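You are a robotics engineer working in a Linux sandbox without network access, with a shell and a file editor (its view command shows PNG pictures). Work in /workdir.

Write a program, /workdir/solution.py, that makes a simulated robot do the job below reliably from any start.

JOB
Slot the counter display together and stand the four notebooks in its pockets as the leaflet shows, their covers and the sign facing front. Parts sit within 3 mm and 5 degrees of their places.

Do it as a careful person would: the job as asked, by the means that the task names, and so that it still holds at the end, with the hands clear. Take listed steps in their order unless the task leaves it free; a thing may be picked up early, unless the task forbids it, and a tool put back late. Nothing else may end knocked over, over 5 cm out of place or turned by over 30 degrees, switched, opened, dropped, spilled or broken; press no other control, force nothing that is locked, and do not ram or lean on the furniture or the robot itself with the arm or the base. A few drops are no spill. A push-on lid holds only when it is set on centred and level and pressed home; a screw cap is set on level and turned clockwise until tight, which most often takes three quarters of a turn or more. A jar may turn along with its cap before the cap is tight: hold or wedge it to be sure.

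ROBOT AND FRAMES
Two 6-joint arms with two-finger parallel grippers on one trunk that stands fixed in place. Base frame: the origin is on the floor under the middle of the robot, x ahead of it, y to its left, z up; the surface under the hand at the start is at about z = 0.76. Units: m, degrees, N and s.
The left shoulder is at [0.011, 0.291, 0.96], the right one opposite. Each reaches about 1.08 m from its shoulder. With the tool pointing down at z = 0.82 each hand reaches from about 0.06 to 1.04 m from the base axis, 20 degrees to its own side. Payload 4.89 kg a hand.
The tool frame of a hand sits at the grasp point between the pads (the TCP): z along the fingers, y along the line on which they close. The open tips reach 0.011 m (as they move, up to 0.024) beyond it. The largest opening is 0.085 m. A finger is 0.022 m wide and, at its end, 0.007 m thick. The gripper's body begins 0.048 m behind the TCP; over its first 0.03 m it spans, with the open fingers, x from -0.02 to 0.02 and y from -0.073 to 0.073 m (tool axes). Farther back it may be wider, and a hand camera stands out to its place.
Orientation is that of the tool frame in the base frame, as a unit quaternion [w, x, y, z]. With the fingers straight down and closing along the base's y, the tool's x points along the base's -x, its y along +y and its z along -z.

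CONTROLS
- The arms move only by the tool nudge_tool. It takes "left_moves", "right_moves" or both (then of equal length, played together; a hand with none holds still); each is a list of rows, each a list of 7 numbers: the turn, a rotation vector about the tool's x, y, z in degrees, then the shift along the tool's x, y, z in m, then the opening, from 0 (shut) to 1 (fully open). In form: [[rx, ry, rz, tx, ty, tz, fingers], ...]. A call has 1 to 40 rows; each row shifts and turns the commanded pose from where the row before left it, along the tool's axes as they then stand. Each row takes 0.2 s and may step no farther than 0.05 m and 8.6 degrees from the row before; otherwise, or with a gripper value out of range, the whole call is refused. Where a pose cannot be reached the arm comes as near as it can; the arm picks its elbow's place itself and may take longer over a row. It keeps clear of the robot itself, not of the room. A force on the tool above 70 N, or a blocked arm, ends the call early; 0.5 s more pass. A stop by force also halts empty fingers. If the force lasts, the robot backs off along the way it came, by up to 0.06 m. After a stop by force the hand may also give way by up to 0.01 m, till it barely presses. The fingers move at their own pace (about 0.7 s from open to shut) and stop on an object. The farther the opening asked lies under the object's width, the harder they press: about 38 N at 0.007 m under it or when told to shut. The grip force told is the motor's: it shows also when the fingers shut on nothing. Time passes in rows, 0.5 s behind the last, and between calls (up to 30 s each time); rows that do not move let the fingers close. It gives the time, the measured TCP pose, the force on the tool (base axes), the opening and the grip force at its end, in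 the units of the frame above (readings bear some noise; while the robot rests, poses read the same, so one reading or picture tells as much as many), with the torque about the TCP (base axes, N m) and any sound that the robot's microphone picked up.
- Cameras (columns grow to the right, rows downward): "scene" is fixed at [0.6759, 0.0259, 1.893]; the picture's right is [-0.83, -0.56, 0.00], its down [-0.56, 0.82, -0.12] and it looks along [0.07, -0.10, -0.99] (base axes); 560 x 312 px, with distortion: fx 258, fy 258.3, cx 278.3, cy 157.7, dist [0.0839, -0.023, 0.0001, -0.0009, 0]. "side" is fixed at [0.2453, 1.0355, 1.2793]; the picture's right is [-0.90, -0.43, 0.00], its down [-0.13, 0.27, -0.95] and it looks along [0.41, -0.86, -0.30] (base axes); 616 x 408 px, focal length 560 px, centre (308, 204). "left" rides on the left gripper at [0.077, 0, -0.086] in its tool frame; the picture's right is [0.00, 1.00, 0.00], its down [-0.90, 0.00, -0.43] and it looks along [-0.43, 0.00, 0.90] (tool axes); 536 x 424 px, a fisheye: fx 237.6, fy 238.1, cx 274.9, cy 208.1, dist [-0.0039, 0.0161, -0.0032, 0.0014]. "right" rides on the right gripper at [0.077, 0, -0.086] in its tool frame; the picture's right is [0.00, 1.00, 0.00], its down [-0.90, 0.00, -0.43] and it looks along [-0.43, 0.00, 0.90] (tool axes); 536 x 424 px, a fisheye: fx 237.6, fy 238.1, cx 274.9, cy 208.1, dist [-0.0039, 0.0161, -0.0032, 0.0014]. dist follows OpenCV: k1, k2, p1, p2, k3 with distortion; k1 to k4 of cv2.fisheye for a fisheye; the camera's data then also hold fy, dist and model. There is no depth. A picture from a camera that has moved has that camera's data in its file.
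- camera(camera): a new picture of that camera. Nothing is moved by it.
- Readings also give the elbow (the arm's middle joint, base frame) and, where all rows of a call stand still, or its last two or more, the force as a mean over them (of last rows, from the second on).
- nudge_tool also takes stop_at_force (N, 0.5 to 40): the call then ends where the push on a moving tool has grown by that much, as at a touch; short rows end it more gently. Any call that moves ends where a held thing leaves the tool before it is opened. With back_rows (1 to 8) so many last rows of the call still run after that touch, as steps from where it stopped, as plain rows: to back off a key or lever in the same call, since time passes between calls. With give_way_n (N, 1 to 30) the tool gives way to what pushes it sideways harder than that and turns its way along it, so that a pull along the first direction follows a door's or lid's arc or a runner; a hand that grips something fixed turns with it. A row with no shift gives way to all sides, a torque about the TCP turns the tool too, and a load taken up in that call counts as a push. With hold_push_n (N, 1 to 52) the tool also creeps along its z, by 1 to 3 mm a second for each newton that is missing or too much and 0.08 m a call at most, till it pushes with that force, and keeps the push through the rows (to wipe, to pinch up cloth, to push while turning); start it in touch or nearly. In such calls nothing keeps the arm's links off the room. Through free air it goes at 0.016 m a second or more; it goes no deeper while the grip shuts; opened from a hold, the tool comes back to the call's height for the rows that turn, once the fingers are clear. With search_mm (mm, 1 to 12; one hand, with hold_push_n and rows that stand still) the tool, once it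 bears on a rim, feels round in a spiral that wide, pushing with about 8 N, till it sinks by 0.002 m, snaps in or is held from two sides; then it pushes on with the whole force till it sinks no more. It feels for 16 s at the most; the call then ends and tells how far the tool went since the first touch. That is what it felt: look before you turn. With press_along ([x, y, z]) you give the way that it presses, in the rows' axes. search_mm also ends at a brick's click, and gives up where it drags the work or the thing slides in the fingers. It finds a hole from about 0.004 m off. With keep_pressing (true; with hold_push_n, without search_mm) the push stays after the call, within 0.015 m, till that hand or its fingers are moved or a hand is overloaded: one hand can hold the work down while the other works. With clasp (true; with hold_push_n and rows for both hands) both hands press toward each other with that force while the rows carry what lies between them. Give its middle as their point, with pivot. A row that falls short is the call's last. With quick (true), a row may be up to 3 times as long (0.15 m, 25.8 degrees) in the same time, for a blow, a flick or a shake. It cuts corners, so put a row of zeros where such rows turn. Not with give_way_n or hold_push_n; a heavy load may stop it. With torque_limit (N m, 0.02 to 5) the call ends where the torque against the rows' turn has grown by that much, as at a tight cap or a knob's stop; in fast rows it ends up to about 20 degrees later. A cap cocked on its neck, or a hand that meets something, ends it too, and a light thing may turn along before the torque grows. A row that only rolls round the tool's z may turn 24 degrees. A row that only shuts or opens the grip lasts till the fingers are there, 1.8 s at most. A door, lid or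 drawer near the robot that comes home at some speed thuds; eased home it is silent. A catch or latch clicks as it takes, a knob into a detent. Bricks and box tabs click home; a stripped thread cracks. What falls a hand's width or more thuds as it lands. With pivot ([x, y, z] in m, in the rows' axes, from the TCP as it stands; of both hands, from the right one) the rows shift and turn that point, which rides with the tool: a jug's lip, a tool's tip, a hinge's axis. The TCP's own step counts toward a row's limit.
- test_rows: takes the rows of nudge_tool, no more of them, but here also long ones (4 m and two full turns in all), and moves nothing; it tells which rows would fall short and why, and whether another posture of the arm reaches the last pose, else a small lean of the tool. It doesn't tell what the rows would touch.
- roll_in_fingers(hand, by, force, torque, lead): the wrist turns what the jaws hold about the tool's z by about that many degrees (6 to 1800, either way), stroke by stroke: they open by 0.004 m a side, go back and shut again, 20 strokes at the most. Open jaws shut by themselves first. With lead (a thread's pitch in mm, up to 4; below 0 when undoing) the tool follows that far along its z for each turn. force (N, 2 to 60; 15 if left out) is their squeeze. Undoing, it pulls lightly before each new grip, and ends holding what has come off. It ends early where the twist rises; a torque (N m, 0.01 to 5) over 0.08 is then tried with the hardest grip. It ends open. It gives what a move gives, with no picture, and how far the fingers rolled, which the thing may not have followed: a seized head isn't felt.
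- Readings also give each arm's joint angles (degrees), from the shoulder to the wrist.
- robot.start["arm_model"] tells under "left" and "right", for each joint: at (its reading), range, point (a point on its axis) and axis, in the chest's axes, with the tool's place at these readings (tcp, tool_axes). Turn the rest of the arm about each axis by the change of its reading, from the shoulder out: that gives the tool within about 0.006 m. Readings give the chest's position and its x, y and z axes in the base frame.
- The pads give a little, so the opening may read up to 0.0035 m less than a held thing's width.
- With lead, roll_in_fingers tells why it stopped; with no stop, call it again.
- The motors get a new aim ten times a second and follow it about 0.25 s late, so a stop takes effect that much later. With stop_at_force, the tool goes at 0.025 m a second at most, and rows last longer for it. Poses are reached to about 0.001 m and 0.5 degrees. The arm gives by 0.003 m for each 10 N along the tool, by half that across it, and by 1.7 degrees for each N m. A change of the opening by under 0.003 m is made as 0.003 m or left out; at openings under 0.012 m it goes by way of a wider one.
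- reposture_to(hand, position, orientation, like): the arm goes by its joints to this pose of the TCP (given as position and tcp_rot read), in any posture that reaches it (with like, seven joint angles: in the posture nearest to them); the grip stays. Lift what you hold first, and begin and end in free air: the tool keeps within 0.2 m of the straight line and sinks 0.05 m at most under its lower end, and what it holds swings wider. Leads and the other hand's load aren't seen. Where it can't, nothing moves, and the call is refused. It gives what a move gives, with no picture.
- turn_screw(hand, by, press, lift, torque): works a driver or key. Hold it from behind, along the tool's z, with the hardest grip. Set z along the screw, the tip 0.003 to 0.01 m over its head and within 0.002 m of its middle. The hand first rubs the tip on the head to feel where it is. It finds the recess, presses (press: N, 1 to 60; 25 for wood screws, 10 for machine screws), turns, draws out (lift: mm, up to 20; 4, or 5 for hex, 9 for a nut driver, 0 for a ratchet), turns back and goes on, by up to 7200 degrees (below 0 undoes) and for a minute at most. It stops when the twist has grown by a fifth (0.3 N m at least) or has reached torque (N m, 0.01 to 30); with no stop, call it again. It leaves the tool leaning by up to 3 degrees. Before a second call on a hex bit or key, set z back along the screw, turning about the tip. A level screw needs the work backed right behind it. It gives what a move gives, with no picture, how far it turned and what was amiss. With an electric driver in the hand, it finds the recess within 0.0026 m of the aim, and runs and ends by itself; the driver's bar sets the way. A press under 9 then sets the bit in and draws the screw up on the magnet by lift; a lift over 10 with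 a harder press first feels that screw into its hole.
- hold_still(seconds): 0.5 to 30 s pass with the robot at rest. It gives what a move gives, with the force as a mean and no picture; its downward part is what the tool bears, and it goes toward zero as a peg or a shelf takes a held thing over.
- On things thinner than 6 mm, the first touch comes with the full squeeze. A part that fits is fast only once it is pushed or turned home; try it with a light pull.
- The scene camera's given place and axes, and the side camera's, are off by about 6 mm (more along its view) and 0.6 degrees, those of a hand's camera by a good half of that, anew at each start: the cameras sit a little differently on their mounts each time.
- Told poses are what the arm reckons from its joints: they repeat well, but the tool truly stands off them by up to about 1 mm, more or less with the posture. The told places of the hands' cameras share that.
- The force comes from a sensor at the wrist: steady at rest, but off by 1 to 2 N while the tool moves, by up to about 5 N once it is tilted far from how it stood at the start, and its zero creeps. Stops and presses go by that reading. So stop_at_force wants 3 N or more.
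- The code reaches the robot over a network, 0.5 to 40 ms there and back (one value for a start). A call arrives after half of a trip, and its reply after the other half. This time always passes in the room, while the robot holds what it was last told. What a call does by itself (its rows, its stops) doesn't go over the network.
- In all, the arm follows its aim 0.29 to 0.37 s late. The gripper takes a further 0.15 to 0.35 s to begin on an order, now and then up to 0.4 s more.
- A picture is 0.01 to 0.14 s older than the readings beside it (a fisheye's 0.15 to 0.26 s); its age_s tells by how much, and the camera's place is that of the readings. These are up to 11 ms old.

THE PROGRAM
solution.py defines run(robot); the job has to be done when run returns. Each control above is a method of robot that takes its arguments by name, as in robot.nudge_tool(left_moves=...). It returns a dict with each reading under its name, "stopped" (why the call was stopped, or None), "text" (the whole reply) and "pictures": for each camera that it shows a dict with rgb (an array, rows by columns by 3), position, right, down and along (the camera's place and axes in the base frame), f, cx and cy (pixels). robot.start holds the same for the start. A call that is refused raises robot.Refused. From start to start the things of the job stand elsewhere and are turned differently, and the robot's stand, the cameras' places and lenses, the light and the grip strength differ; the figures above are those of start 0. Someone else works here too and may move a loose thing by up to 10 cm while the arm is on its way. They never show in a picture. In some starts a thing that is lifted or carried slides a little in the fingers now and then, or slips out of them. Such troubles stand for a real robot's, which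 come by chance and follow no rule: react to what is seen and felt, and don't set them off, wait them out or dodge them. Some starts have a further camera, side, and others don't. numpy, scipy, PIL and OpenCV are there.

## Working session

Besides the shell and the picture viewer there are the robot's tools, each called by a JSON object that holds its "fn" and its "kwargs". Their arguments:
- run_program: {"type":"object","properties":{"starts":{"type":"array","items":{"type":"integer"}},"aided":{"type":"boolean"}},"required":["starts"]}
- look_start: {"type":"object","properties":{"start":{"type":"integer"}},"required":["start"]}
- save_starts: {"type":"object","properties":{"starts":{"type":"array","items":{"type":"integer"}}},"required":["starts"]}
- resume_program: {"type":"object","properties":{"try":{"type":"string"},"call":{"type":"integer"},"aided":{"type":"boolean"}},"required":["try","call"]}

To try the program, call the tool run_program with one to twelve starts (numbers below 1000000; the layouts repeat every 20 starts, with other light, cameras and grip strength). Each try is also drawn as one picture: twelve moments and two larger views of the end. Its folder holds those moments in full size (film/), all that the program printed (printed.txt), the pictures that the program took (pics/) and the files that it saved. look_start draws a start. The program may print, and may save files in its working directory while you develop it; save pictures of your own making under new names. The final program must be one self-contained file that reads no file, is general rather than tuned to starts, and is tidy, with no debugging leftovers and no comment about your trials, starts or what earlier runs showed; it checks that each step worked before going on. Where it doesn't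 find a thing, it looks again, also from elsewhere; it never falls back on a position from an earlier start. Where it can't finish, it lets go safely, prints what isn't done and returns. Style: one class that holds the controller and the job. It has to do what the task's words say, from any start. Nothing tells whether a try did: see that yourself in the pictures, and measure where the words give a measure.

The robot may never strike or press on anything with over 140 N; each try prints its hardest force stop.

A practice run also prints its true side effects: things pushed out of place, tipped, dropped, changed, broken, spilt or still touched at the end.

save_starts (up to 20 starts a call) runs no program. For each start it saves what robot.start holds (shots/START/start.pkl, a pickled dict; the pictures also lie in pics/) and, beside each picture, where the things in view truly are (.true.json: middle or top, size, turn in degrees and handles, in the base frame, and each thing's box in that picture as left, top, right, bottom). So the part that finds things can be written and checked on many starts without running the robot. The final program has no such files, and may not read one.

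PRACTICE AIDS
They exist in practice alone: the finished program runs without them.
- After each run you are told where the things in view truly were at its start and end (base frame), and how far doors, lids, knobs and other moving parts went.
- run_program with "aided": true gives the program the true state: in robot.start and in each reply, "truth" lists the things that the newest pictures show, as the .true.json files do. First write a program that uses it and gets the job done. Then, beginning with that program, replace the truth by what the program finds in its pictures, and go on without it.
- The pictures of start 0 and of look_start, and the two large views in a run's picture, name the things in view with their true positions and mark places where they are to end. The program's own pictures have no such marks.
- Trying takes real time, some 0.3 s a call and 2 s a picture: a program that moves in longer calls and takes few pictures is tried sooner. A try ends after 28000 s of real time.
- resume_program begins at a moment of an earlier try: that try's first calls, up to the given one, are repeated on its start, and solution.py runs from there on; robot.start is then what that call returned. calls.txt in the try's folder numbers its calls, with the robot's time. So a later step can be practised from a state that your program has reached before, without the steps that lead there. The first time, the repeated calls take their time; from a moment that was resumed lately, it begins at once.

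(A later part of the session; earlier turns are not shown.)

```bash
cd /workdir && cat src/a_geo.py
```

```text
"""Slot the counter display together and stand the four notebooks in its pockets.

The kit is modelled as extruded outlines. The hand cameras are calibrated on the display's
base; racks and parts are found by their colours and measured by their edges. One hand
sets each part while the other watches, and every step is checked in new pictures.
"""
from functools import lru_cache
from itertools import chain, islice, product
from types import SimpleNamespace as Record

import cv2
import numpy as np
from scipy.sparse.csgraph import dijkstra
from scipy.spatial import KDTree
from scipy.spatial.distance import cdist
from scipy.spatial.transform import Rotation

MM = 0.001
DEG = np.pi / 180
HANDS = ("left", "right")
OTHER = {"left": "right", "right": "left"}
SIDE = {"left": 1, "right": -1}
TABLE = 0.76
FULL_GAP = 0.0853
FINGER_ROOM = 13 * MM
UP = np.array([0.0, 0.0, 1.0])


# ---------------------------------------------------------------- poses

def frame(place=(0, 0, 0), axes=None):
    pose = np.eye(4)
    pose[:3, 3] = place
    if axes is not None:
        pose[:3, :3] = axes
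    return pose


def shift(x=0.0, y=0.0, z=0.0):
    return frame((x, y, z))


def turn(axis, degrees):
    return frame(axes=Rotation.from_euler(axis, degrees, degrees=True).as_matrix())


def inverse(pose):
    return np.linalg.inv(pose)


def carry(pose, points):
    """Points moved by a pose, or by each pose of a stack."""
    if pose.ndim == 3:
        return points @ pose[:, :3, :3].transpose(0, 2, 1) + pose[:, None, :3, 3]
    return np.asarray(points) @ pose[:3, :3].T + pose[:3, 3]


def to_pose(step):
    """Pose (or stack of poses) from shifts followed by rotation vectors."""
    step = np.asarray(step, float)
    pose = np.zeros(step.shape[:-1] + (4, 4))
    pose[..., :3, :3] = Rotation.from_rotvec(step[..., 3:]).as_matrix()
    pose[..., :3, 3] = step[..., :3]
    pose[..., 3, 3] = 1
    return pose


def to_step(pose):
    return np.r_[pose[:3, 3], Rotation.from_matrix(pose[:3, :3]).as_rotvec()]


def apart(first, second):
    """Distance (m) and angle (degrees) between two poses."""
    step = to_step(inverse(first) @ second)
    return np.linalg.norm(step[:3]), np.linalg.norm(step[3:]) / DEG


def turned(poses, pose):
    """Angles (radians) by which each pose of a stack is turned from one pose."""
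    return np.arccos(np.clip((np.sum(poses[:, :3, :3] * pose[:3, :3], (1, 2)) - 1) / 2, -1, 1))


def between(first, second, share):
    return first @ to_pose(to_step(inverse(first) @ second) * share)


def unit(vectors):
    return vectors / (np.linalg.norm(vectors, axis=-1, keepdims=True) + 1e-12)


def spread(shifts, turns):
    """Six standard deviations from mm and degrees."""
    return np.r_[np.broadcast_to(shifts, 3) * MM, np.broadcast_to(turns, 3) * DEG]


def lattice(*axes):
    return np.stack(np.meshgrid(*axes, indexing="ij"), -1).reshape(-1, len(axes))


def around(limit, step):
    count = int(round(limit / step))
    return np.arange(-count, count + 1) * step


def middles(low, high, step):
    count = max(1, int(round((high - low) / step)))
    return low + (np.arange(count) + 0.5) * (high - low) / count


DOWN = frame(axes=np.diag([-1.0, 1.0, -1.0]))
STILL = np.eye(4)[None]


# ---------------------------------------------------------------- shapes

CELL = 0.25 * MM
RIM = 12
SKIN = 5 * MM


def solid(outline, y0, y1):
    """An outline in x and z (counter-clockwise) extruded along y, with its distance field."""
    low, high = outline.min(0), outline.max(0)
    field = None
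    if len(outline) > 4:
        size = np.ceil((high - low) / CELL).astype(int) + 2 * RIM + 1
        mask = np.zeros(size[::-1], np.uint8)
        cv2.fillPoly(mask, [np.round((outline - low) / CELL).astype(np.int32) + RIM], 1)
        outside = cv2.distanceTransform(1 - mask, cv2.DIST_L2, 5)
        field = (outside - np.maximum(cv2.distanceTransform(mask, cv2.DIST_L2, 5) - 1, 0)) * CELL
    return Record(low=np.array([low[0], y0, low[1]]), high=np.array([high[0], y1, high[1]]),
                  field=field)


def outline_distance(block, x, z):
    rows, columns = block.field.shape
    column = np.clip((x - block.low[0]) / CELL + RIM + 0.5, 0, columns - 1).astype(int)
    row = np.clip((z - block.low[2]) / CELL + RIM + 0.5, 0, rows - 1).astype(int)
    return block.field[row, column]


def solid_distance(block, points):
    beyond = np.maximum(block.low - points, points - block.high)
    flat = np.maximum(beyond[..., 0], beyond[..., 2])
    if block.field is not None:
        flat = np.maximum(flat, outline_distance(block, points[..., 0], points[..., 2]))
    corner = np.hypot(np.maximum(beyond[..., 0], 0), np.maximum(beyond[..., 2], 0))
    flat = np.where(flat > 0, np.maximum(flat, corner), flat)
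    across = beyond[..., 1]
    return (np.hypot(np.maximum(flat, 0), np.maximum(across, 0))
            + np.minimum(np.maximum(flat, across), 0))


def edge_samples(start, end, normal, other_normal, step=3 * MM):
    """Rows of point, direction and the two faces' normals along one edge."""
    start, end = np.asarray(start, float), np.asarray(end, float)
    length = np.linalg.norm(end - start)
    way = (end - start) / length
    return [[start + way * along, way, normal, other_normal]
            for along in middles(0.5 * MM, length - 0.5 * MM, step)]


def prism(outline_mm, y0_mm, y1_mm, colour, rim_colour=None):
    """A shape: solids, samples along the edges, and coloured samples on the faces."""
    outline, y0, y1 = np.array(outline_mm, float) * MM, y0_mm * MM, y1_mm * MM
    block = solid(outline, y0, y1)
    block.colour = colour
    corners = np.insert(outline, 1, 0, axis=1)
    ways = unit(np.roll(corners, -1, 0) - corners)
    outward = np.stack([ways[:, 2], ways[:, 1], -ways[:, 0]], 1)
    across = np.array([0.0, 1.0, 0.0])
    edges, skin, colours = [], [], []
    for i, (a, b) in enumerate(zip(corners, np.roll(corners, -1, 0))):
        edges += edge_samples(a + y0 * across, b + y0 * across, outward[i], -across)
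        edges += edge_samples(a + y1 * across, b + y1 * across, outward[i], across)
        if outward[i] @ ways[i - 1] > 0.3:
            edges += edge_samples(a + y0 * across, a + y1 * across, outward[i], outward[i - 1])
        for along, y in lattice(middles(0, np.linalg.norm(b - a), SKIN), middles(y0, y1, SKIN)):
            skin.append([a + along * ways[i] + y * across, outward[i]])
            colours.append(rim_colour or colour)
    for x, z in lattice(middles(block.low[0], block.high[0], SKIN),
                        middles(block.low[2], block.high[2], SKIN)):
        if block.field is None or outline_distance(block, x, z) < -MM:
            skin += [[(x, y0, z), -across], [(x, y1, z), across]]
            colours += [colour, colour]
    return Record(solids=[block], low=block.low, high=block.high, edges=np.array(edges),
                  skin=np.array(skin), colours=np.array(colours), two_tone=rim_colour is not None,
                  prints=[])


def box(x, y, z, colour, rim_colour=None):
    return prism([(x[0], z[0]), (x[1], z[0]), (x[1], z[1]), (x[0], z[1])], *y, colour, rim_colour)


def patch(x, y, z):
    """Points on a printed patch of a face."""
    return lattice(middles(*x, 2), [y], middles(*z, 2)) * MM


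def joined(*shapes):
    return Record(solids=[block for shape in shapes for block in shape.solids],
                  low=np.min([shape.low for shape in shapes], 0),
                  high=np.max([shape.high for shape in shapes], 0),
                  edges=np.concatenate([shape.edges for shape in shapes]),
                  skin=np.concatenate([shape.skin for shape in shapes]),
                  colours=np.concatenate([shape.colours for shape in shapes]), two_tone=False)


# ---------------------------------------------------------------- the kit (mm)

BASE_TOP = 20
RISER_TOP = 50
TAB = 16
HALF_SLOT = 2.3
CHEEK_PLACES = (103, 0, -103)
CHEEK_SLOTS = {"low panel": (-32, 20), "medium panel": (-16, 28), "tall panel": (0, 36),
               "sign": (30, 40)}
PANEL_HEIGHTS = {"low panel": 55, "medium panel": 80, "tall panel": 105, "sign": 225}
# A little ahead of its pocket's middle a notebook has no room to stay leaning.
POCKETS = {"green": (-24.25, -51.5, BASE_TOP), "red": (-24.25, 51.5, BASE_TOP),
           "purple": (-8.25, -51.5, RISER_TOP), "orange": (-8.25, 51.5, RISER_TOP)}
RACK_FLOOR = 8


def base_shape():
    shape = joined(box((-60, 60), (-125, 125), (0, BASE_TOP), "blue"),
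                   box((-11.8, -4.2), (14.5, 88.5), (BASE_TOP, RISER_TOP), "wood"),
                   box((-11.8, -4.2), (-88.5, -14.5), (BASE_TOP, RISER_TOP), "wood"))
    slots = []
    for y in CHEEK_PLACES:
        corners = MM * np.array([(-25.3, y - HALF_SLOT, BASE_TOP), (25.3, y - HALF_SLOT, BASE_TOP),
                                 (25.3, y + HALF_SLOT, BASE_TOP), (-25.3, y + HALF_SLOT, BASE_TOP)])
        for a, b in zip(corners, np.roll(corners, -1, 0)):
            slots += edge_samples(a, b, UP, UP)
    shape.edges = np.concatenate([shape.edges[shape.edges[:, 0, 2] > 5 * MM], slots])
    return shape


def cheek_shape():
    def top(x):
        return min(96, 50 + 0.762 * (x + 46))

    outline = [(-46, TAB), (-25, TAB), (-25, 4), (-22.5, 0), (22.5, 0), (25, 4), (25, TAB),
               (46, TAB), (46, 92), (44, 96)]
    for x, depth in reversed(CHEEK_SLOTS.values()):
        back, front = x + HALF_SLOT, x - HALF_SLOT
        outline += [(back + 2, top(back)), (back, top(back) - 4), (back, TAB + depth),
                    (front, TAB + depth), (front, top(front) - 4), (front - 2, top(front))]
    return prism(outline + [(-44, 50), (-46, 46)], -2, 2, "wood")


def panel_shape(name):
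    height, depth = PANEL_HEIGHTS[name], CHEEK_SLOTS[name][1]
    outline = [(-118, 4), (-116, 0)]
    for x in sorted(CHEEK_PLACES):
        left, right = x - HALF_SLOT, x + HALF_SLOT
        outline += [(left - 2, 0), (left, 4), (left, depth), (right, depth), (right, 4),
                    (right + 2, 0)]
    outline += [(116, 0), (118, 4), (118, height - 6), (112, height), (-112, height),
                (-118, height - 6)]
    shape = prism(outline, -2, 2, "blue" if name == "sign" else "white")
    shape.prints = [patch((-90, 10), -2, (186, 210))] if name == "sign" else []
    return shape


def notebook_shape(colour):
    """A notebook; on the left its covers end within the spiral."""
    shape = box((-47, 47), (-3.5, 3.5), (0, 146), colour, "white")
    spine = [edge_samples((-41.5 * MM, 3.5 * MM * side, 0), (-41.5 * MM, 3.5 * MM * side, 0.146),
                          (0, side, 0), (0, side, 0)) for side in (-1, 1)]
    shape.edges = np.concatenate([shape.edges[shape.edges[:, 0, 0] > -38 * MM], *spine])
    shape.colours[shape.skin[:, 0, 0] < -38 * MM] = "any"
    shape.prints = [patch((2, 38), -3.5, (11, 21)), patch((-22, 28), 3.5, (113, 129)),
                    patch((-44, -38), -3.5, (8, 138)), patch((-44, -38), 3.5, (8, 138))]
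    return shape


def leaflet_shape():
    """The leaning leaflet on its foot; only its face is looked for."""
    shape = prism([(0, 0), (200, 0), (156, 268), (152, 270), (0, 6)], -210, 210, "cream")
    face = np.array([-0.866, 0.0, 0.5])
    shape.edges = shape.edges[(shape.edges[:, 2:] @ face).max(1) > 0.99]
    on_face = np.nonzero(shape.skin[:, 1] @ face > 0.99)[0][::3]
    shape.skin, shape.colours = shape.skin[on_face], shape.colours[on_face]
    return shape


def rack_shape(half_width, half_length, height, seats, half_gap):
    """A wooden floor with blocks between the seats."""
    walls = [seats[0] - 15] + [y + s * half_gap for y in seats for s in (-1, 1)] + [seats[-1] + 15]
    floor = box((-half_width, half_width), (-half_length, half_length), (0, RACK_FLOOR), "wood")
    return joined(floor, *[box((-half_width, half_width), ends, (RACK_FLOOR, height), "wood")
                           for ends in zip(walls[::2], walls[1::2])])
```

```bash
cd /workdir && cat src/b_robot.py; cat x30.py; cat build.py; cat ed.py
```

```text
# ---------------------------------------------------------------- the robot's body

NOWHERE = np.array([[0.0, 0.0, -9.0, 0.0]])
LEVERS = np.array([0.8, 0.7, 0.5, 0.35, 0.3, 0.15])
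ARC_STEPS = 33


def finger_tip(gap):
    """How far the finger tips reach beyond the TCP at this opening."""
    return -0.033 + np.sqrt(0.0575 ** 2 - (gap / 2 - 0.0057) ** 2)


TIP_CORNERS = lattice((-0.011, 0.011), (-0.0075, 0.0075), [finger_tip(0)])


@lru_cache(maxsize=None)
def gripper_balls(gap):
    """The hand with its camera as balls (x, y, z, radius) in the tool frame."""
    tip, pad = finger_tip(gap), gap / 2
    knuckle = np.array([pad + 0.0075, tip - 0.0445])
    hinge = knuckle + (0.018, -0.0065)
    swing = 0.8 * (1 - gap / FULL_GAP) - 0.12
    crank = np.array([0.0306 + 0.0317 * np.cos(swing), -0.0835 + 0.0317 * np.sin(swing)])
    links = [((pad + 0.0037, tip - 0.0037), (pad + 0.0037, tip - 0.034), 0.011, 0.0042),
             ((pad + 0.007, tip - 0.011), knuckle + (0.005, 0), 0.0085, 0.005),
             (knuckle, hinge, 0.0135, 0.0075),
             ((0.0132, -0.0775), knuckle, 0.0195, 0.0068),
             (hinge, crank, 0.0135, 0.0075),
             ((0.0306, -0.0835), crank, 0.0135, 0.0095)]
    balls = []
    for start, end, half_width, radius in links:
        count = int(np.linalg.norm(np.subtract(end, start)) / (1.3 * radius)) + 2
        inner = half_width - 0.8 * radius
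        for y, z in np.linspace(start, end, count):
            for x in np.linspace(-inner, inner, int(2 * inner / (1.4 * radius)) + 2):
                balls += [(x, y, z, radius), (x, -y, z, radius)]
    balls += [(0.029 * np.cos(a), 0.029 * np.sin(a), -0.071, 0.012) for a in np.arange(16) * np.pi / 8]
    balls.append((0, 0, -0.085, 0.027))
    balls += [(0, 0, z, 0.042) for z in (-0.108, -0.125, -0.15)]
    balls += [(-0.03, 0, -0.125, 0.032), (0.055, 0, -0.115, 0.015), (0.086, 0, -0.104, 0.027)]
    return np.array(balls)


def arm_geometry(model, chest):
    """Joint axes and link sizes of an arm with three parallel joints between two others."""
    used = [i for i, axis in enumerate(model["axis"]) if np.linalg.norm(axis) > 0.5]
    points = carry(chest, np.array(model["point"])[used])
    axes = unit(np.array(model["axis"])[used] @ chest[:3, :3].T)
    u, _, v = np.linalg.svd(np.array(model["tool_axes"]).T)
    tool = chest @ frame(model["tcp"], u @ v)
    normal = axes[1]
    wrist = points[5] + tool[:3, 2] * ((points[4] - points[5]) @ tool[:3, 2])
    in_plane = np.eye(3) - np.outer(normal, normal)
    upper, lower = in_plane @ (points[2] - points[1]), in_plane @ (points[3] - points[2])
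    return Record(used=used, points=points, axes=axes, tool=tool, upper=upper, lower=lower,
                  at=np.array(model["at"])[used] * DEG, limits=np.array(model["range"])[used] * DEG,
                  wrist=wrist, hand=(tool[:3, 3] - wrist) @ tool[:3, 2],
                  offset=(wrist - points[0]) @ normal, knuckle=(wrist - points[3]) @ axes[4])


def forward(arm, joints):
    """Tool poses and the links' balls for a stack of joint angles."""
    pose = np.tile(np.eye(4), (len(joints), 1, 1))
    stages = []
    for i in range(6):
        step = to_pose(np.outer(joints[:, i] - arm.at[i], np.r_[0, 0, 0, arm.axes[i]]))
        step[:, :3, 3] = arm.points[i] - step[:, :3, :3] @ arm.points[i]
        pose = pose @ step
        stages.append(pose)
    point, normal, down = arm.points, arm.axes[1], arm.tool[:3, 2]
    outward = normal * np.sign(arm.offset)
    elbow = point[1] + arm.upper
    links = [(1, point[1], elbow, 7, 0.065), (2, elbow, point[2], 2, 0.07),
             (2, point[2], point[3], 9, 0.056),
             (2, point[3] - 0.03 * outward, point[4], 5, 0.06),
             (3, point[4] - 0.025 * np.sign(arm.knuckle) * arm.axes[4], arm.wrist, 4, 0.058),
             (4, arm.wrist - 0.025 * down, arm.wrist + 0.06 * down, 3, 0.052)]
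    balls = [np.concatenate([carry(stages[stage], np.linspace(a, b, count)),
                             np.full((len(joints), count, 1), radius)], 2)
             for stage, a, b, count, radius in links]
    return pose @ arm.tool, np.concatenate(balls, 1)


def angle_about(axis, first, second):
    along = np.sum(first * axis, -1) * np.sum(second * axis, -1)
    return np.arctan2(np.sum(np.cross(first, second) * axis, -1),
                      np.sum(first * second, -1) - along)


def spun(axis, angles, vectors):
    return Rotation.from_rotvec(axis * angles[:, None]).apply(vectors)


def solve_joints(arm, poses):
    """Joint angles (in the posture of the start) for a stack of tool poses, and their ease.

    The ease is the least distance, in degrees, from a joint's limit or a singular posture;
    it is negative where the pose is out of reach."""
    axes, down = arm.axes, poses[:, :3, 2]
    wrist = poses[:, :3, 3] - arm.hand * down

    def heading(place):
        offset = place - arm.points[0]
        radius = np.linalg.norm(np.cross(offset, axes[0]), axis=-1)
        side = np.sign(np.cross(axes[0], arm.lower) @ axes[1])
        return (angle_about(axes[0], arm.wrist - arm.points[0], offset)
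                - side * np.arcsin(np.clip(arm.offset / radius, -1, 1)))

    pan = heading(wrist) - heading(arm.wrist)
    wrist = spun(axes[0], -pan, wrist - arm.points[0]) + arm.points[0]
    down, across = spun(axes[0], -pan, down), spun(axes[0], -pan, poses[:, :3, 0])
    normal, down0 = axes[1], arm.tool[:3, 2]
    swivel = unit(np.cross(normal, down)) * np.sign(np.cross(normal, down0) @ axes[4])
    reach = wrist - arm.knuckle * swivel - arm.points[1]
    reach -= np.outer(reach @ normal, normal)
    a, b = np.linalg.norm(arm.upper), np.linalg.norm(arm.lower)
    cosine = (np.sum(reach ** 2, 1) - a * a - b * b) / (2 * a * b)
    bend0 = angle_about(axes[2], arm.upper, arm.lower)
    bend = np.sign(bend0) * np.arccos(np.clip(cosine, -1, 1)) - bend0
    lift = angle_about(normal, arm.upper + spun(axes[2], bend, arm.lower), reach)
    pitch = angle_about(normal, axes[4], swivel)
    nod = (pitch - lift - bend * (axes[2] @ normal)) * (axes[3] @ normal)
    down, across = spun(normal, -pitch, down), spun(normal, -pitch, across)
    wag = angle_about(axes[4], down0, down)
    roll = angle_about(axes[5], arm.tool[:3, 0], spun(axes[4], -wag, across))
    centre = arm.limits.mean(1)
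    joints = arm.at + np.stack([pan, lift, bend, nod, wag, roll], 1)
    joints = (joints - centre + np.pi) % (2 * np.pi) - np.pi + centre
    ease = np.minimum(joints - arm.limits[:, 0], arm.limits[:, 1] - joints).min(1) / DEG
    ease = np.minimum(ease, np.arccos(np.abs(np.cos(joints[:, 4]))) / DEG - 12)
    return joints, np.where(cosine < 1, ease, -1)


def placed(poses, balls):
    """Balls carried by a pose or by a stack of poses."""
    centres = carry(poses, balls[:, :3])
    return np.concatenate([centres, np.broadcast_to(balls[:, 3:], centres.shape[:-1] + (1,))], -1)


def plate_balls(shape, radius):
    """Balls along a plate's rim, and fewer on its faces."""
    rim = shape.skin[np.abs(shape.skin[:, 1, 1]) < 0.5, 0]
    return np.insert(np.concatenate([rim[::2], shape.skin[::23, 0]]), 3, radius, 1)


def body_clearance(balls, body, far=0.06):
    """The least distance to a body, up to far, from a set of balls or from each of a stack."""
    local = carry(inverse(body.pose), balls[..., :3])
    beyond = np.maximum(body.shape.low - local, local - body.shape.high)
    near = np.maximum(np.maximum(beyond[..., 0], beyond[..., 1]), beyond[..., 2]) - balls[..., 3] < far
    room = np.full(near.shape, far)
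    if near.any():
        distances = [solid_distance(block, local[near]) for block in body.shape.solids]
        room[near] = np.minimum(far, np.min(distances, 0) - balls[near][:, 3])
    return room.min(-1)


def crossing(plate, bodies):
    """The area of a plate's middle plane that lies inside the bodies."""
    face = plate.shape.skin[plate.shape.skin[:, 1, 1] > 0.5, 0]
    face = (face + np.random.default_rng(0).uniform(-SKIN / 2, SKIN / 2, face.shape)) * (1, 0, 1)
    points = np.insert(carry(plate.pose, face), 3, 0, 1)[:, None]
    return SKIN ** 2 * sum(np.sum(body_clearance(points, body) < -MM) for body in bodies)


def ball_clearance(balls, others, far=0.06):
    """The least distance to other balls, up to far, from a set of balls or from each of a stack."""
    def near(first, second):
        low, high = (second[:, :3] - second[:, 3:]).min(0), (second[:, :3] + second[:, 3:]).max(0)
        return np.maximum(low - first[..., :3], first[..., :3] - high).max(-1) - first[..., 3] < far

    room = np.full(balls.shape[:-1], far)
    others = others[near(others, balls.reshape(-1, 4))]
    close = near(balls, others) if len(others) else False
    if np.any(close):
        distances = (cdist(balls[close][:, :3], others[:, :3]) - others[:, 3]).min(1)
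        room[close] = np.minimum(far, distances - balls[close][:, 3])
    return room.min(-1)


def find_way(start, goal, samples, free_between):
    """Corners of a free way between two sets of joint angles, grown from both ends; or None."""
    trees = [[start]], [[goal]]
    for sample in samples:
        branches = [min(tree, key=lambda branch: np.linalg.norm((branch[-1] - sample) * LEVERS))
                    for tree in trees]
        linked = [free_between(branch[-1], sample) for branch in branches]
        if all(linked):
            way = branches[0] + [sample] + branches[1][::-1]
            for i in 2 * list(range(len(way) - 2, 0, -1)):
                if i < len(way) - 1 and free_between(way[i - 1], way[i + 1]):
                    del way[i]
            return way
        for tree, branch, link in zip(trees, branches, linked):
            if link:
                tree.append(branch + [sample])
    return None


def face_grasps(shape):
    """Tool poses, in a plate's frame, that pinch its faces; those on the middle of its top cost least."""
    block = shape.solids[0]
    size = block.high - block.low
    step = 6 * MM if size[0] < 0.1 else 10 * MM
    spots = lattice(around(block.high[0] + step, step), block.high[2] + 8 * MM
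                    - np.arange(0, size[2] + 16 * MM, 4 * MM))
    pad = np.insert(lattice(middles(-0.011, 0.011, 4 * MM), middles(-0.0135, 0.024, 4 * MM)), 1, 0, 1)
    palm = np.array([(x, 0, -0.056) for x in around(0.04, 0.01)]
                    + [(x, 0, -0.068) for x in around(0.036, 0.012) + 0.084])
    poses, costs = [], []
    for lean, flip in lattice(np.arange(-180, 180, 15), (0, 180)):
        tools = np.tile(turn("y", lean) @ DOWN @ turn("z", flip), (len(spots), 1, 1))
        tools[:, [0, 2], 3] = spots
        share = np.mean(solid_distance(block, carry(tools, pad)) < 0, 1)
        free = solid_distance(block, carry(tools, palm)).min(1) > 5 * MM
        entry = solid_distance(block, carry(tools, np.array([[0, 0, -0.012]])))[:, 0] > -8 * MM
        cost = 3 * np.maximum(0, 0.65 - share) + 0.5 * (abs(lean) * DEG + np.abs(spots[:, 0]) / block.high[0])
        keep = free & entry & (share > 0.33)
        poses.append(tools[keep])
        costs.append(cost[keep])
    return Record(poses=np.concatenate(poses), costs=np.concatenate(costs), width=size[1],
                  opening=size[1] + FINGER_ROOM, sink=0.0)


def edge_grasps(shape):
    """Tool poses that bring the open finger tips to a face of a plate, beside two opposite edges.

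    From there they sink past the edges. Only a cheek's tab and a low enough panel fit between them."""
    if shape.high[0] < 0.046 + CELL:
        width, across, spots = 0.05, 0, [(0, 0, z * MM) for z in (4, 1)]
    else:
        width, across = shape.high[2], 90
        spots = [(x * MM, 0, width / 2) for x in (-80, -60, -40, 40, 60, 80) if width < FULL_GAP - 4 * MM]
    opening = min(FULL_GAP, width + FINGER_ROOM)
    options = lattice(range(len(spots)), (-90, 90), (-90, 90), around(30, 10))
    poses = [frame(spots[int(spot)]) @ turn("y", across) @ turn("x", face) @ turn("z", flip)
             @ shift(z=-shape.high[1] - 0.011 * abs(np.sin(lean * DEG))) @ turn("y", lean)
             @ shift(z=-finger_tip(opening))
             for spot, face, flip, lean in options]
    return Record(poses=np.reshape(poses, (-1, 4, 4)), costs=np.abs(options[:, 3]) / 30, width=width,
                  opening=opening, sink=8 * MM)


@lru_cache(maxsize=None)
def tip_poses(lean, tilt, yaw, toward):
    """A shut hand that leans ever more away from a thing which lies along x, before (1) or behind (-1) it.

    The tip's corner nearest to the thing is at the origin; with the thing before it, the hand is
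    raised till its lowest corner is level with the origin. A tilt to the side adds to the reach;
    there are no poses if it lifts the nearest corner too high to meet a thin edge."""
    poses = []
    for share in np.linspace(0, 1, ARC_STEPS):
        angle = -lean * share ** 2 if toward > 0 else 4 + lean * share
        tool = turn("y", angle) @ turn("x", tilt) @ turn("z", yaw) @ DOWN
        corners = carry(tool, TIP_CORNERS)
        x, _, z = corners[np.argmax(corners @ (toward, 0, -0.01))]
        if not poses and z - corners[:, 2].min() > 2.5 * MM:
            return None
        poses.append(shift(-x, -corners[:, 1].mean(), -(corners[:, 2].min() if toward > 0 else z)) @ tool)
    return np.array(poses)
CHANCE = 0.45


class Dropper(Debug):
    fuse, phase = None, None

    def move(self, part, seat):
        if not hasattr(part, 'drawn') and seat is part.home:
            part.drawn = True
            self.fuse = self.rng.choice(['lift', 'carry', 'carry', 'hover']) if self.rng.random() < CHANCE else None
            self.share = dict(lift=self.rng.uniform(0.85, 1), carry=self.rng.uniform(0.1, 0.9), hover=self.rng.uniform(0.8, 1)).get(self.fuse)
        return super().move(part, seat)

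    def lift(self, hand, rise, **options):
        self.phase = 'lift'
        super().lift(hand, rise, **options)

    def insert(self, hand, seat):
        self.phase = 'carry'
        super().insert(hand, seat)

    def send(self, paths, **options):
        hand, phase, self.phase = self.holding(), self.phase, None
        if self.fuse and hand in paths and phase == ('lift' if self.fuse == 'lift' else 'carry'):
            poses, part = paths[hand], self.held[hand].part
            k = max(1, int(self.share * (len(poses) - 2)))
            super().send({hand: poses[:k]}, **options)
            self.log('!!! DROP', part.name, self.fuse, '%.2f' % self.share, (inverse(self.base.pose) @ part.pose @ part.middle)[:3, 3] / MM)
            self.fuse = None
            self.set_fingers(hand, 0.02)
            self.set_fingers(hand, 0.0)
            return 'a held thing left the tool'
        return super().send(paths, **options)

    def build(self):
        self.prepare()
        for part in self.parts:
            try:
                detour = self.plan_detour(part)
                if detour.mover:
                    self.persist(self.move, detour.mover, detour.seat)
                self.persist(self.move, part, part.home)
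                part.done = True
            except self.troubles as trouble:
                self.log('!!! LOST', part.name, repr(trouble))
                self.withdraw()
                if part.on is not self.base and 'cheek' in part.name or 'base' in repr(trouble):
                    return
        if all(part.done for part in self.parts):
            self.settle()


def run(robot):
    pickle.dump({k: v for k, v in robot.start.items()}, open('start.pkl', 'wb'))
    J = Dropper(Spy(robot))
    J.rng = np.random.default_rng(int(abs(robot.start['pictures']['scene']['position'][0]) * 1e5))
    guarded(J)
import sys,glob,pickle,os
core=''.join(open(f).read() for f in sorted(glob.glob('/workdir/src/[a-y]_*.py')))
if len(sys.argv)>1 and sys.argv[1]=='final': out=core
else:
    out=core+open('/workdir/src/z_dbg.py').read()
    if len(sys.argv)>1 and sys.argv[1]=='resume':
        run=os.path.basename(sorted(glob.glob('/workdir/runs/%s*'%sys.argv[2]))[-1])
        out+='\n\ndef run(robot):\n    J = resumed(robot, %r, %r)\n    J.prepare = lambda: None\n    guarded(J)\n'%(run,'state_%03d.pkl'%int(sys.argv[3]))
        print(run)
    elif len(sys.argv)>1: out+='\n\n'+open(sys.argv[1]).read()
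compile(out,'solution.py','exec'); open('/workdir/solution.py','w').write(out); print(len(out.splitlines()),'lines')
def sub(f,*pairs):
    s=open(f).read()
    for a,b in pairs:
        assert s.count(a)==1,(s.count(a),a)
        s=s.replace(a,b)
    open(f,'w').write(s)
def cut(f,start,end,new):
    s=open(f).read(); i=s.index(start); j=s.index(end,i) if end else len(s)
    open(f,'w').write(s[:i]+new+s[j:])
A,B,C,D,E,Z=['/workdir/src/'+n for n in ('a_geo.py','b_robot.py','c_vis.py','d_ctl.py','e_job.py','z_dbg.py')]
```

```bash
cd /workdir && python3 build.py && cat t_ref.py t_h5.py t_h4.py t_hall2.py dl.py && cat src/z_dbg.py | sed -n 1,330p
```

```text
2713 lines
from dl import *
F=sorted(glob.glob('runs/*/case_*_trace.pkl')); out={}; info={}
for f in F:
    run,c=f.split('/')[1:]
    try: J,d=load(run,c)
    except Exception as e: print(f,e); continue
    S.load_state(J,d['after']); part=[p for p in J.parts if p.name==d['body']][0]
    T=sum([pickle.load(open('%s/view_%03d.pkl'%(J.run_dir,i),'rb'))['truth'] or [] for i in d['views']],[])
    c0=(part.pose@part.middle)[:3,3]; key=part.name.split()
    T=[t for t in T if key[-1] in t['name'] and (key[0] in t['name'] or key[-1]=='cheek') and 'holder' not in t['name']]
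    found=any(b is part for b in J.bodies)
    ok=found and T and min(np.linalg.norm(c0-t['centre']) for t in T)<0.005
    info[f]=(run,part.name,ok,part.pose.copy(),[t['centre'] for t in T])
for f,(run,name,ok,pose,T) in info.items():
    if ok: out[f]=pose; continue
    for g,(r2,n2,ok2,p2,_) in info.items():
        part=[p for p in J.parts if p.name==name][0]
        if ok2 and r2==run and n2==name and g>f and T and min(np.linalg.norm((p2@part.middle)[:3,3]-t) for t in T)<0.004:
            out[f]=p2; break
print(len(out),len(F)); pickle.dump(out,open('v/refs.pkl','wb'))
from dl import *
from scipy.spatial import KDTree
R=pickle.load(open('v/refs.pkl','rb'))
for a in sys.argv[1:]:
    run,c=a.split(':'); f='runs/%s/case_%03d_trace.pkl'%(run,int(c))
    J,d=load(run,f.split('/')[-1]); part=[p for p in J.parts if p.name==d['body']][0]
    J.bodies=[b for b in J.bodies if b is not part]
    V=[view(J,i) for i in d['views']]
    sk=part.shape.skin[::7,0]; tree=KDTree(S.carry(R[f],part.shape.skin[:,0]))
    err=lambda p: tree.query(S.carry(p,sk))[0].mean()*1000
    face=part.shape.skin[part.shape.skin[:,1,1]>0.5,0]*(1,0,1)
    ev=lambda p: S.evidence(V,part,J.besides(part),S.carry(p,face)).mean()
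    print(a,'true evidence %.2f'%ev(R[f]), 'per view',[round(S.evidence([v],part,J.bodies,S.carry(R[f],face)).mean()*2.5,2) for v in V])
    C=list(S.likely_poses(V,part,J.bodies,np.r_[d['spot'][:2],J.table]))
    J.bodies.append(part)
    for p,play in C:
        part.pose=p; m=J.fit_stray(V,part,play,scales=(1,0.7,0.5,0.3))
        print('  %s err %.0f ev %.2f n %s x %s -> err %.0f match %.2f sup %.2f lik %.2f'%('flat' if play is S.FLAT_PLAY else 'free',err(p),ev(p),p[:3,1],p[:3,0],err(part.pose),m,part.support,J.likelihood(V,part)))
from dl import *
def mosaic(ims, n):
    while len(ims) % n: ims.append(ims[0]*0)
    return np.vstack([np.hstack(ims[i:i+n]) for i in range(0, len(ims), n)])
R=pickle.load(open('v/refs.pkl','rb')); ims=[]
for a in sys.argv[1:]:
    run,c=a.split(':'); f='runs/%s/case_%03d_trace.pkl'%(run,int(c))
    J,d=load(run,f.split('/')[-1]); part=[p for p in J.parts if p.name==d['body']][0]
    J.bodies=[b for b in J.bodies if b is not part]
    V=[view(J,i) for i in d['views']]
    part.pose=R[f]; J.bodies.append(part)
    print(c,'true pose: match %.2f'%J.fit_stray(V,part,S.FREE_PLAY),'sup %.2f'%part.support,'lik %.2f'%J.likelihood(V,part), 'shows',J.shows(V,part), (S.inverse(J.base.pose)@part.pose@part.middle)[:3,3]*1000, part.pose[:3,1])
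    for v in V:
        im=v.lens['rgb'][...,::-1].copy()
        _,px,_,_=S.seen_edges(v,part,J.bodies)
        for p in px: cv2.circle(im,tuple(np.round(p).astype(int)),0,(0,255,255),-1)
        ims.append(im)
cv2.imwrite('v/show.png',cv2.resize(mosaic(ims,4),None,fx=0.8,fy=0.8,interpolation=cv2.INTER_AREA))
from dl import *
import time
cv2.setNumThreads(1)
R=pickle.load(open('v/refs.pkl','rb')); k,n=int(sys.argv[1]),int(sys.argv[2])
F=[f for f in R if len(sys.argv)<4 or any(a in f for a in sys.argv[3:])]
for f in F[k::n]:
    run,c=f.split('/')[1:]
    J,d=load(run,c); part=[p for p in J.parts if p.name==d['body']][0]
    J.bodies=[b for b in J.bodies if b is not part]
    V=[view(J,i) for i in d['views']]; t=time.time()
    ok,_=S.DisplayBuilder.hunt(J,V,part,np.r_[d['spot'][:2],J.table]); t=time.time()-t
    dist,ang=S.apart(R[f]@part.middle,part.pose@part.middle)
    print(run,c[5:8],part.name,ok,'off %.1f mm %.0f deg'%(dist*1000,ang),'spot %.0f'%(1000*np.linalg.norm((R[f]@part.middle)[:2,3]-d['spot'][:2])),'sup %.2f'%part.support,'%.0fs'%t,'OK' if ok and dist<0.005 and ang<6 else 'BAD',flush=True)
import sys, pickle, glob, numpy as np, cv2, importlib.util
spec = importlib.util.spec_from_file_location('sol', '/workdir/solution.py'); S = importlib.util.module_from_spec(spec); spec.loader.exec_module(S)
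def load(prefix, state='state_end.pkl'):
    run = sorted(glob.glob('/workdir/runs/%s' % prefix) or glob.glob('/workdir/runs/%s*' % prefix))[-1]
    class R: pass
    r = R(); r.start = pickle.load(open(run + '/start.pkl', 'rb')); r.Refused = KeyError; r.n = r.t = 0; r.truth = None
    J = S.Debug(r); J.run_dir = run
    d = pickle.load(open(run + '/' + state, 'rb'))
    S.load_state(J, d.get('before', d))
    return J, d
def view(J, index):
    d = pickle.load(open('%s/view_%03d.pkl' % (J.run_dir, index), 'rb'))
    lens = dict(d['lens'], rgb=cv2.imdecode(d['lens']['rgb'], 1))
    v = S.make_view(lens, J.mounts[d['hand']], d['balls']); v.truth = d['truth']; v.index = index
    return v


# ================================================================ DEBUG APPENDIX (not in the final program)
import os, pickle, sys, time, traceback
np.set_printoptions(precision=2, suppress=True, linewidth=200)
LOG = []


def all_bodies(J):
    return [J.base] + J.racks + J.parts + [J.leaflet]


def all_seats(J):
    return [s for r in J.racks for s in r.seats] + [p.home for p in J.parts]


def dump_state(J):
    B, S = all_bodies(J), all_seats(J)
    idx = lambda L, x: next((i for i, y in enumerate(L) if y is x), None)
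    return dict(bodies=[dict(pose=b.pose.copy(), on=idx(B, b.on), seat=idx(S, getattr(b, 'seat', None)), done=getattr(b, 'done', None), flat=getattr(b, 'play', None) is FLAT_PLAY) for b in B],
                used=[idx(B, b) for b in J.bodies], table=J.table, aim=dict(J.aim), opening=dict(J.opening),
                held={h: v and dict(vars(v), part=idx(B, v.part)) for h, v in J.held.items()},
                mounts={h: m.pose.copy() for h, m in J.mounts.items()},
                reading={k: v for k, v in J.reading.items() if k not in ('pictures', 'truth')})


def load_state(J, d):
    B, S = all_bodies(J), all_seats(J)
    for b, e in zip(B, d['bodies']):
        b.pose, b.on = e['pose'].copy(), None if e['on'] is None else B[e['on']]
        if e['done'] is not None:
            b.seat, b.done = None if e['seat'] is None else S[e['seat']], e['done']
            b.play = FLAT_PLAY if e.get('flat') else FREE_PLAY
    J.bodies = [B[i] for i in d['used']]
    J.table, J.aim, J.opening, J.reading = d['table'], dict(d['aim']), dict(d['opening']), d['reading']
    J.held = {h: v and Record(**dict(v, part=B[v['part']])) for h, v in d['held'].items()}
    for h in HANDS:
        J.mounts[h].pose = d['mounts'][h].copy()


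def yaw_of(pose):
    return np.degrees(np.arctan2(pose[1, 0], pose[0, 0]))


def mmdeg(pose):
    s = to_step(pose)
    return '%s %s' % (s[:3] / MM, s[3:] / DEG)


class Spy:
    def __init__(self, robot):
        self.robot, self.start, self.Refused, self.n, self.truth, self.t = robot, robot.start, robot.Refused, 0, None, 0
        self.known = {}

    def __getattr__(self, name):
        def call(**k):
            r = getattr(self.robot, name)(**k)
            self.n += 1
            self.t = r.get('time', self.t)
            if r.get('truth'):
                self.truth = r['truth']
                for t in self.truth:
                    if 'holder' in t['name'] or 'base' in t['name']:
                        old = self.known.get(t['name'], t)
                        if np.linalg.norm(np.subtract(t['centre'], old['centre'])) > 0.0035 or abs(t['yaw'] - old['yaw']) > 1.5:
                            LOG.append('[%3d %4.0fs] ### MOVED %s %s %s -> %s %s' % (self.n, self.t, t['name'], old['centre'], old['yaw'], t['centre'], t['yaw']))
                    self.known[t['name']] = t
            return r
        return call


class Debug(DisplayBuilder):
    depth, npic, ncase = 0, 0, 0

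    def log(self, *a):
        line = '[%3d %4.0fs] ' % (self.robot.n, self.robot.t) + ' '.join(map(str, a))
        LOG.append(line)
        if '!!!!' in line or 'LOST' in line or 'Traceback' in line:
            print(line[:330], flush=True)

    def case(self, kind, state, **more):
        if hasattr(self, "run_dir"):
            return
        self.ncase += 1
        pickle.dump(dict(kind=kind, before=state, after=dump_state(self), **more), open('case_%03d_%s.pkl' % (self.ncase, kind), 'wb'))

    def look(self, hand):
        view = super().look(hand)
        self.npic += 1
        view.index = self.npic
        lens = dict(view.lens, rgb=cv2.imencode('.png', view.lens['rgb'])[1])
        pickle.dump(dict(lens=lens, hand=hand, balls=view.balls, truth=self.robot.truth), open('view_%03d.pkl' % self.npic, 'wb'))
        return view

    def send(self, paths, **options):
        r = super().send(paths, **options)
        self.watch(paths)
        for hand, poses in paths.items():
            e = inverse(poses[-1]) @ self.tool(hand)
            d, a = apart(poses[-1], self.tool(hand))
            lines = [l for l in self.reading['text'].split('\n') if l.split(':')[0] not in self.reading and l.strip()]
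            if getattr(self, 'tipping', None) and len(paths) == 2:
                self.log('  arc', hand, self.force(hand), (r or '')[:50], self.tool(hand)[:3, 3] / MM, self.where(self.tipping))
            elif (r and not (options.get('stop_at_force') and 'changed by' in r and (self.held[hand] or not self.opening[hand]))) or (not r and (d > 2.5 * MM or a > 0.8)) or lines:
                self.log('  send', hand, len(poses), {k: v for k, v in options.items() if k != 'press_along'}, 'err', mmdeg(e), 'F', self.force(hand), 'gap %.1f' % (self.gap(hand) / MM), (r or '')[:110], [l[:200] for l in lines if not r or r not in l])
        return r

    def watch(self, paths):
        seen = self.__dict__.setdefault('seen', {})
        for t in self.robot.truth or []:
            if 'display notebook' in t['name']:
                part = next(p for p in self.parts if p.name.split()[0] == t['name'].split()[0])
                old = seen.get(t['name'])
                if old and (np.linalg.norm(np.subtract(t['centre'], old['centre'])) > 0.0025 or abs(t.get('tilt', 0) - old.get('tilt', 0)) > 1.5) and part.on:
                    room = {h: body_clearance(self.robot_balls(h), part, 0.3) / MM for h in HANDS}
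                    self.log('### NUDGED', part.name, old['centre'], old.get('tilt'), '->', t['centre'], t.get('tilt'), list(paths), 'room %.0f %.0f' % tuple(room.values()))
                    old = None
                seen[t['name']] = (old or t) if part.on else None

    def versus(self, body):
        if not self.robot.truth:
            return ''
        key = body.name.replace('rack', 'holder').split()
        c = carry(body.pose, (body.shape.low + body.shape.high) / 2)
        T = [t for t in self.robot.truth if key[-1] in t['name'] and (key[0] in t['name'] or key[-1] == 'cheek') and ('holder' in t['name']) == ('holder' in key)]
        if not T:
            return ''
        t = min(T, key=lambda t: np.linalg.norm(c - t['centre']))
        return 'vs truth %s yaw %.1f tilt %s' % ((c - t['centre']) / MM, (yaw_of(body.pose) - t['yaw'] + 45) % 90 - 45, t.get('tilt'))

    def find(self, views, body, near=None):
        s = dump_state(self)
        r = super().find(views, body, near)
        self.case('find', s, views=[v.index for v in views], body=body.name, near=near)
        self.log('find', body.name, 'score %.2f' % r, body.pose[:3, 3] / MM, '%.1f' % yaw_of(body.pose), self.versus(body), 'case', self.ncase)
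        return r

    def locate(self, views, body):
        s, p = dump_state(self), body.pose
        r = super().locate(views, body)
        self.case('locate', s, views=[v.index for v in views], body=body.name)
        m = family(body, self.bodies)
        self.log('locate', body.name, r, 'agree', agreement(views, m, self.bodies, np.eye(4)[None])[:, 0], 'sup', np.array([b.support for b in m]), 'moved', mmdeg(inverse(p) @ body.pose), self.versus(body), 'case', self.ncase)
        return r

    def calibrate(self, hand):
        s, n = dump_state(self), self.npic
        try:
            return super().calibrate(hand)
        finally:
            self.case('calibrate', s, views=list(range(n + 1, self.npic + 1)), hand=hand)
            self.log('calibrate', hand, mmdeg(self.mounts[hand].pose), 'base', self.base.pose[:3, 3] / MM, 'sup %.2f' % self.base.support, self.versus(self.base), 'case', self.ncase)

    def measure_hold(self, hand, seat):
        s, n, hold = dump_state(self), self.npic, self.held[hand]
        p, b = hold.pose, seat.on.pose
        try:
            super().measure_hold(hand, seat)
        finally:
            self.case('hold', s, views=list(range(n + 1, self.npic + 1)), hand=hand, seat=[i for i, x in enumerate(all_seats(self)) if x is seat][0])
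            part = hold.part
            self.log('hold', part.name, 'vs seat', mmdeg(inverse(seat.on.pose @ seat.pose) @ part.pose), '| in hand', mmdeg(inverse(p) @ hold.pose), '| holder', mmdeg(inverse(b) @ seat.on.pose), 'sup %.2f %.2f' % (part.support, seat.on.support), 'case', self.ncase)

    def lower(self, hand, seat, level, force):
        f, part = self.force(hand), self.held[hand].part
        super().lower(hand, seat, level, force)
        self.log('lower', force, 'vs seat', mmdeg(inverse(seat.on.pose @ seat.pose) @ part.pose), 'dF', self.force(hand) - f)

    def pressing_way(self, hand, part, corner, rise):
        w = super().pressing_way(hand, part, corner, rise)
        joints, ease = solve_joints(self.arms[hand], w)
        self.log('way', hand, part.name, 'z', w[2][:3, 2], 'y', w[2][:3, 1], 'tip', carry(inverse(self.base.pose) @ w[2], (0, 0, finger_tip(0))) / MM, 'room', self.clearances(hand, joints, 0.0, self.robot_balls(OTHER[hand]), part).min(1) / MM)
        return w

    def draw_out(self, hand, seat):
        f = self.held[hand].unloaded
        super().draw_out(hand, seat)
        self.log('draw_out', bool(self.held[hand]), 'dF', self.force(hand) - f)

    def straighten(self, part):
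        line = (part.name, mmdeg(inverse(part.seat.on.pose @ part.seat.pose) @ part.pose), self.versus(part))
        r = super().straighten(part)
        self.log('!!! straightened' if r else 'left alone', *line)
        return r

    def press(self, tools, force):
        r = super().press(tools, force)
        self.log('press', force / MM, r / MM, *['%s %.1f d %s F %s' % (h, (inverse(t) @ self.tool(h))[2, 3] / t[2, 2] / MM, (self.tool(h) - t)[:2, 3] / MM, self.force(h)) for h, t in tools.items()], (self.reading['stopped'] or '')[:34])
        return r

    def seated(self, views, part):
        s = dump_state(self)
        r = super().seated(views, part)
        self.case('seated', s, views=[v.index for v in views], body=part.name)
        self.log('seated', part.name, r, mmdeg(inverse(part.seat.on.pose @ part.seat.pose) @ part.pose), 'sup %.2f' % part.support, self.versus(part), 'case', self.ncase)
        return r

    def finals(self, word):
        self.robot.camera(camera='scene')
        T = self.robot.truth or []
        T = T + [t for k, t in self.robot.known.items() if all(u['name'] != k for u in T)]
        B = [t for t in T if t['name'] == 'display base']
        for p in self.parts if B else []:
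            home = shift(*B[0]['centre'][:2], TABLE) @ turn('z', B[0]['yaw'] + 90) @ p.home.pose
            c = carry(home, (p.shape.low + p.shape.high) / 2)
            t = min(T, key=lambda t: np.linalg.norm(c - t['centre']) + (p.name.split()[-1] not in t['name']))
            self.log(word, p.name, (t['centre'] - c) / MM, 'tilt', t.get('tilt'), t['foot_top_z'])

    def settle(self):
        pickle.dump(dump_state(self), open('state_%03d.pkl' % self.robot.n, 'wb'))
        self.log('=== SETTLE')
        self.finals('before')
        super().settle()

    def get_past(self, hand, seat):
        r = super().get_past(hand, seat)
        self.log('!!! get_past', r)
        return r

    def grip(self, part, plan):
        hand = plan.hand
        try:
            super().grip(part, plan)
        except RuntimeError:
            self.log('missed gap %.1f' % (self.gap(hand) / MM))
            raise
        g = self.held[hand].grasp
        self.log('grip', hand, 'x %d z %d lean %d flip %d' % (g[0, 3] / MM, (g[2, 3] - part.shape.high[2]) / MM, round(np.degrees(np.arctan2(g[0, 2], -g[2, 2]))), g[1, 1] < 0), 'gap %.1f force %s' % (self.gap(hand) / MM, self.reading[hand + '_grasp_force']), 'final', plan.final)

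    def hunt(self, views, part, spot):
        s = dump_state(self)
        r = super().hunt(views, part, spot)
        self.case('trace', s, views=[v.index for v in views], body=part.name, spot=spot)
        pickle.dump(dump_state(self), open('state_%03d.pkl' % self.robot.n, 'wb'))
        self.log('!!! hunt', part.name, r[0], 'lead %.0f' % (np.linalg.norm(r[1] - spot) / MM), 'at', (part.pose @ part.middle)[:3, 3] / MM, 'normal', part.pose[:3, 1], 'up', part.pose[:3, 2], 'sup %.2f' % part.support, self.versus(part), 'case', self.ncase)
        return r

    def sight(self, views, part):
        s, p = dump_state(self), part.pose @ part.middle
        r = super().sight(views, part)
        if True:
            self.case('sight', s, views=[v.index for v in views], body=part.name)
            self.log('sight', r, part.name, mmdeg(inverse(p) @ part.pose @ part.middle), 'match %.2f sup %.2f' % (self.match(views, [part]), part.support), self.versus(part), 'case', self.ncase)
        return r

    def tip_up(self, part, plan):
        self.log('!!! tip_up', plan.hand, 'along', plan.tipping.hinge[:3, 0], 'cost %.2f' % plan.cost, 'final', plan.grip.final, 'stop z', plan.stop[0][:3, 2], 'y', plan.stop[0][:3, 1], 'push z', plan.push[0][:3, 2], 'y', plan.push[0][:3, 1])
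        self.tipping = part
        try:
            super().tip_up(part, plan)
        finally:
            self.tipping = None

    def where(self, part):
        key = part.name.split()
        T = [t for t in self.robot.truth or [] if key[-1] in t['name'] and (key[0] in t['name'] or key[-1] == 'cheek') and 'holder' not in t['name']]
        t = T and min(T, key=lambda t: np.linalg.norm((part.pose @ part.middle)[:3, 3] - t['centre']))
        return t and (t['centre'], t.get('tilt'), t['yaw'], t['foot_top_z'])

    def touch_down(self, hand, tool, clear):
        super().touch_down(hand, tool, clear)
        self.log('touch_down', hand, (self.tool(hand) - tool)[:3, 3] / MM, self.force(hand))

    def take(self, part, plan):
        self.log('take', plan.hand, 'edges' if plan.kind.sink else 'faces', 'F', self.force('left'), self.force('right'))
        super().take(part, plan)

    def drag(self, plan):
        self.log('!!! drag', plan.hand, plan.start[:3, 3] / MM, plan.start[:3, 2], plan.start[:3, 1], plan.step / MM, plan.press)
        super().drag(plan)

    def hand_over(self, giver, seat):
        pickle.dump(dump_state(self), open('state_%03d.pkl' % self.robot.n, 'wb'))
        self.log('!!! hand_over from', giver)
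        super().hand_over(giver, seat)

    def move(self, part, seat):
        pickle.dump(dump_state(self), open('state_%03d.pkl' % self.robot.n, 'wb'))
        plan = self.plan_grasp(part, seat)
        g = getattr(plan, 'grasp', np.eye(4))
        self.log('=== MOVE', part.name, 'to', seat.on.name, getattr(plan, 'hand', None), 'x %d z %d lean %d flip %d cost %.2f' % (g[0, 3] / MM, (g[2, 3] - part.shape.high[2]) / MM, round(np.degrees(np.arctan2(g[0, 2], -g[2, 2]))), g[1, 1] < 0, plan.cost))
        try:
            return super().move(part, seat)
        except Exception as e:
            self.log('!!! FAIL', repr(e))
            raise


def guarded(J):
    try:
        J.work()
    except Exception:
        J.log(traceback.format_exc())
    pickle.dump(dump_state(J), open('state_end.pkl', 'wb'))
    try:
        J.finals('final')
    except Exception:
        print(traceback.format_exc())
    J.log('END')
    sys.stdout.flush()
    open('log.txt', 'w').write('\n'.join(LOG) + '\n')


def run(robot):
    pickle.dump({k: v for k, v in robot.start.items()}, open('start.pkl', 'wb'))
    guarded(Debug(Spy(robot)))


def resumed(robot, run, state):
    start = pickle.load(open('/workdir/runs/%s/start.pkl' % run, 'rb'))
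    spy = Spy(robot)
    spy.start = start
    J = Debug(spy)
    pickle.dump(start, open('start.pkl', 'wb'))
    d = pickle.load(open('/workdir/runs/%s/%s' % (run, state), 'rb'))
    load_state(J, d.get('after', d))
    if state.startswith('state_') and state[6:9].isdigit():
        spy.n = int(state[6:9])
    return J
```

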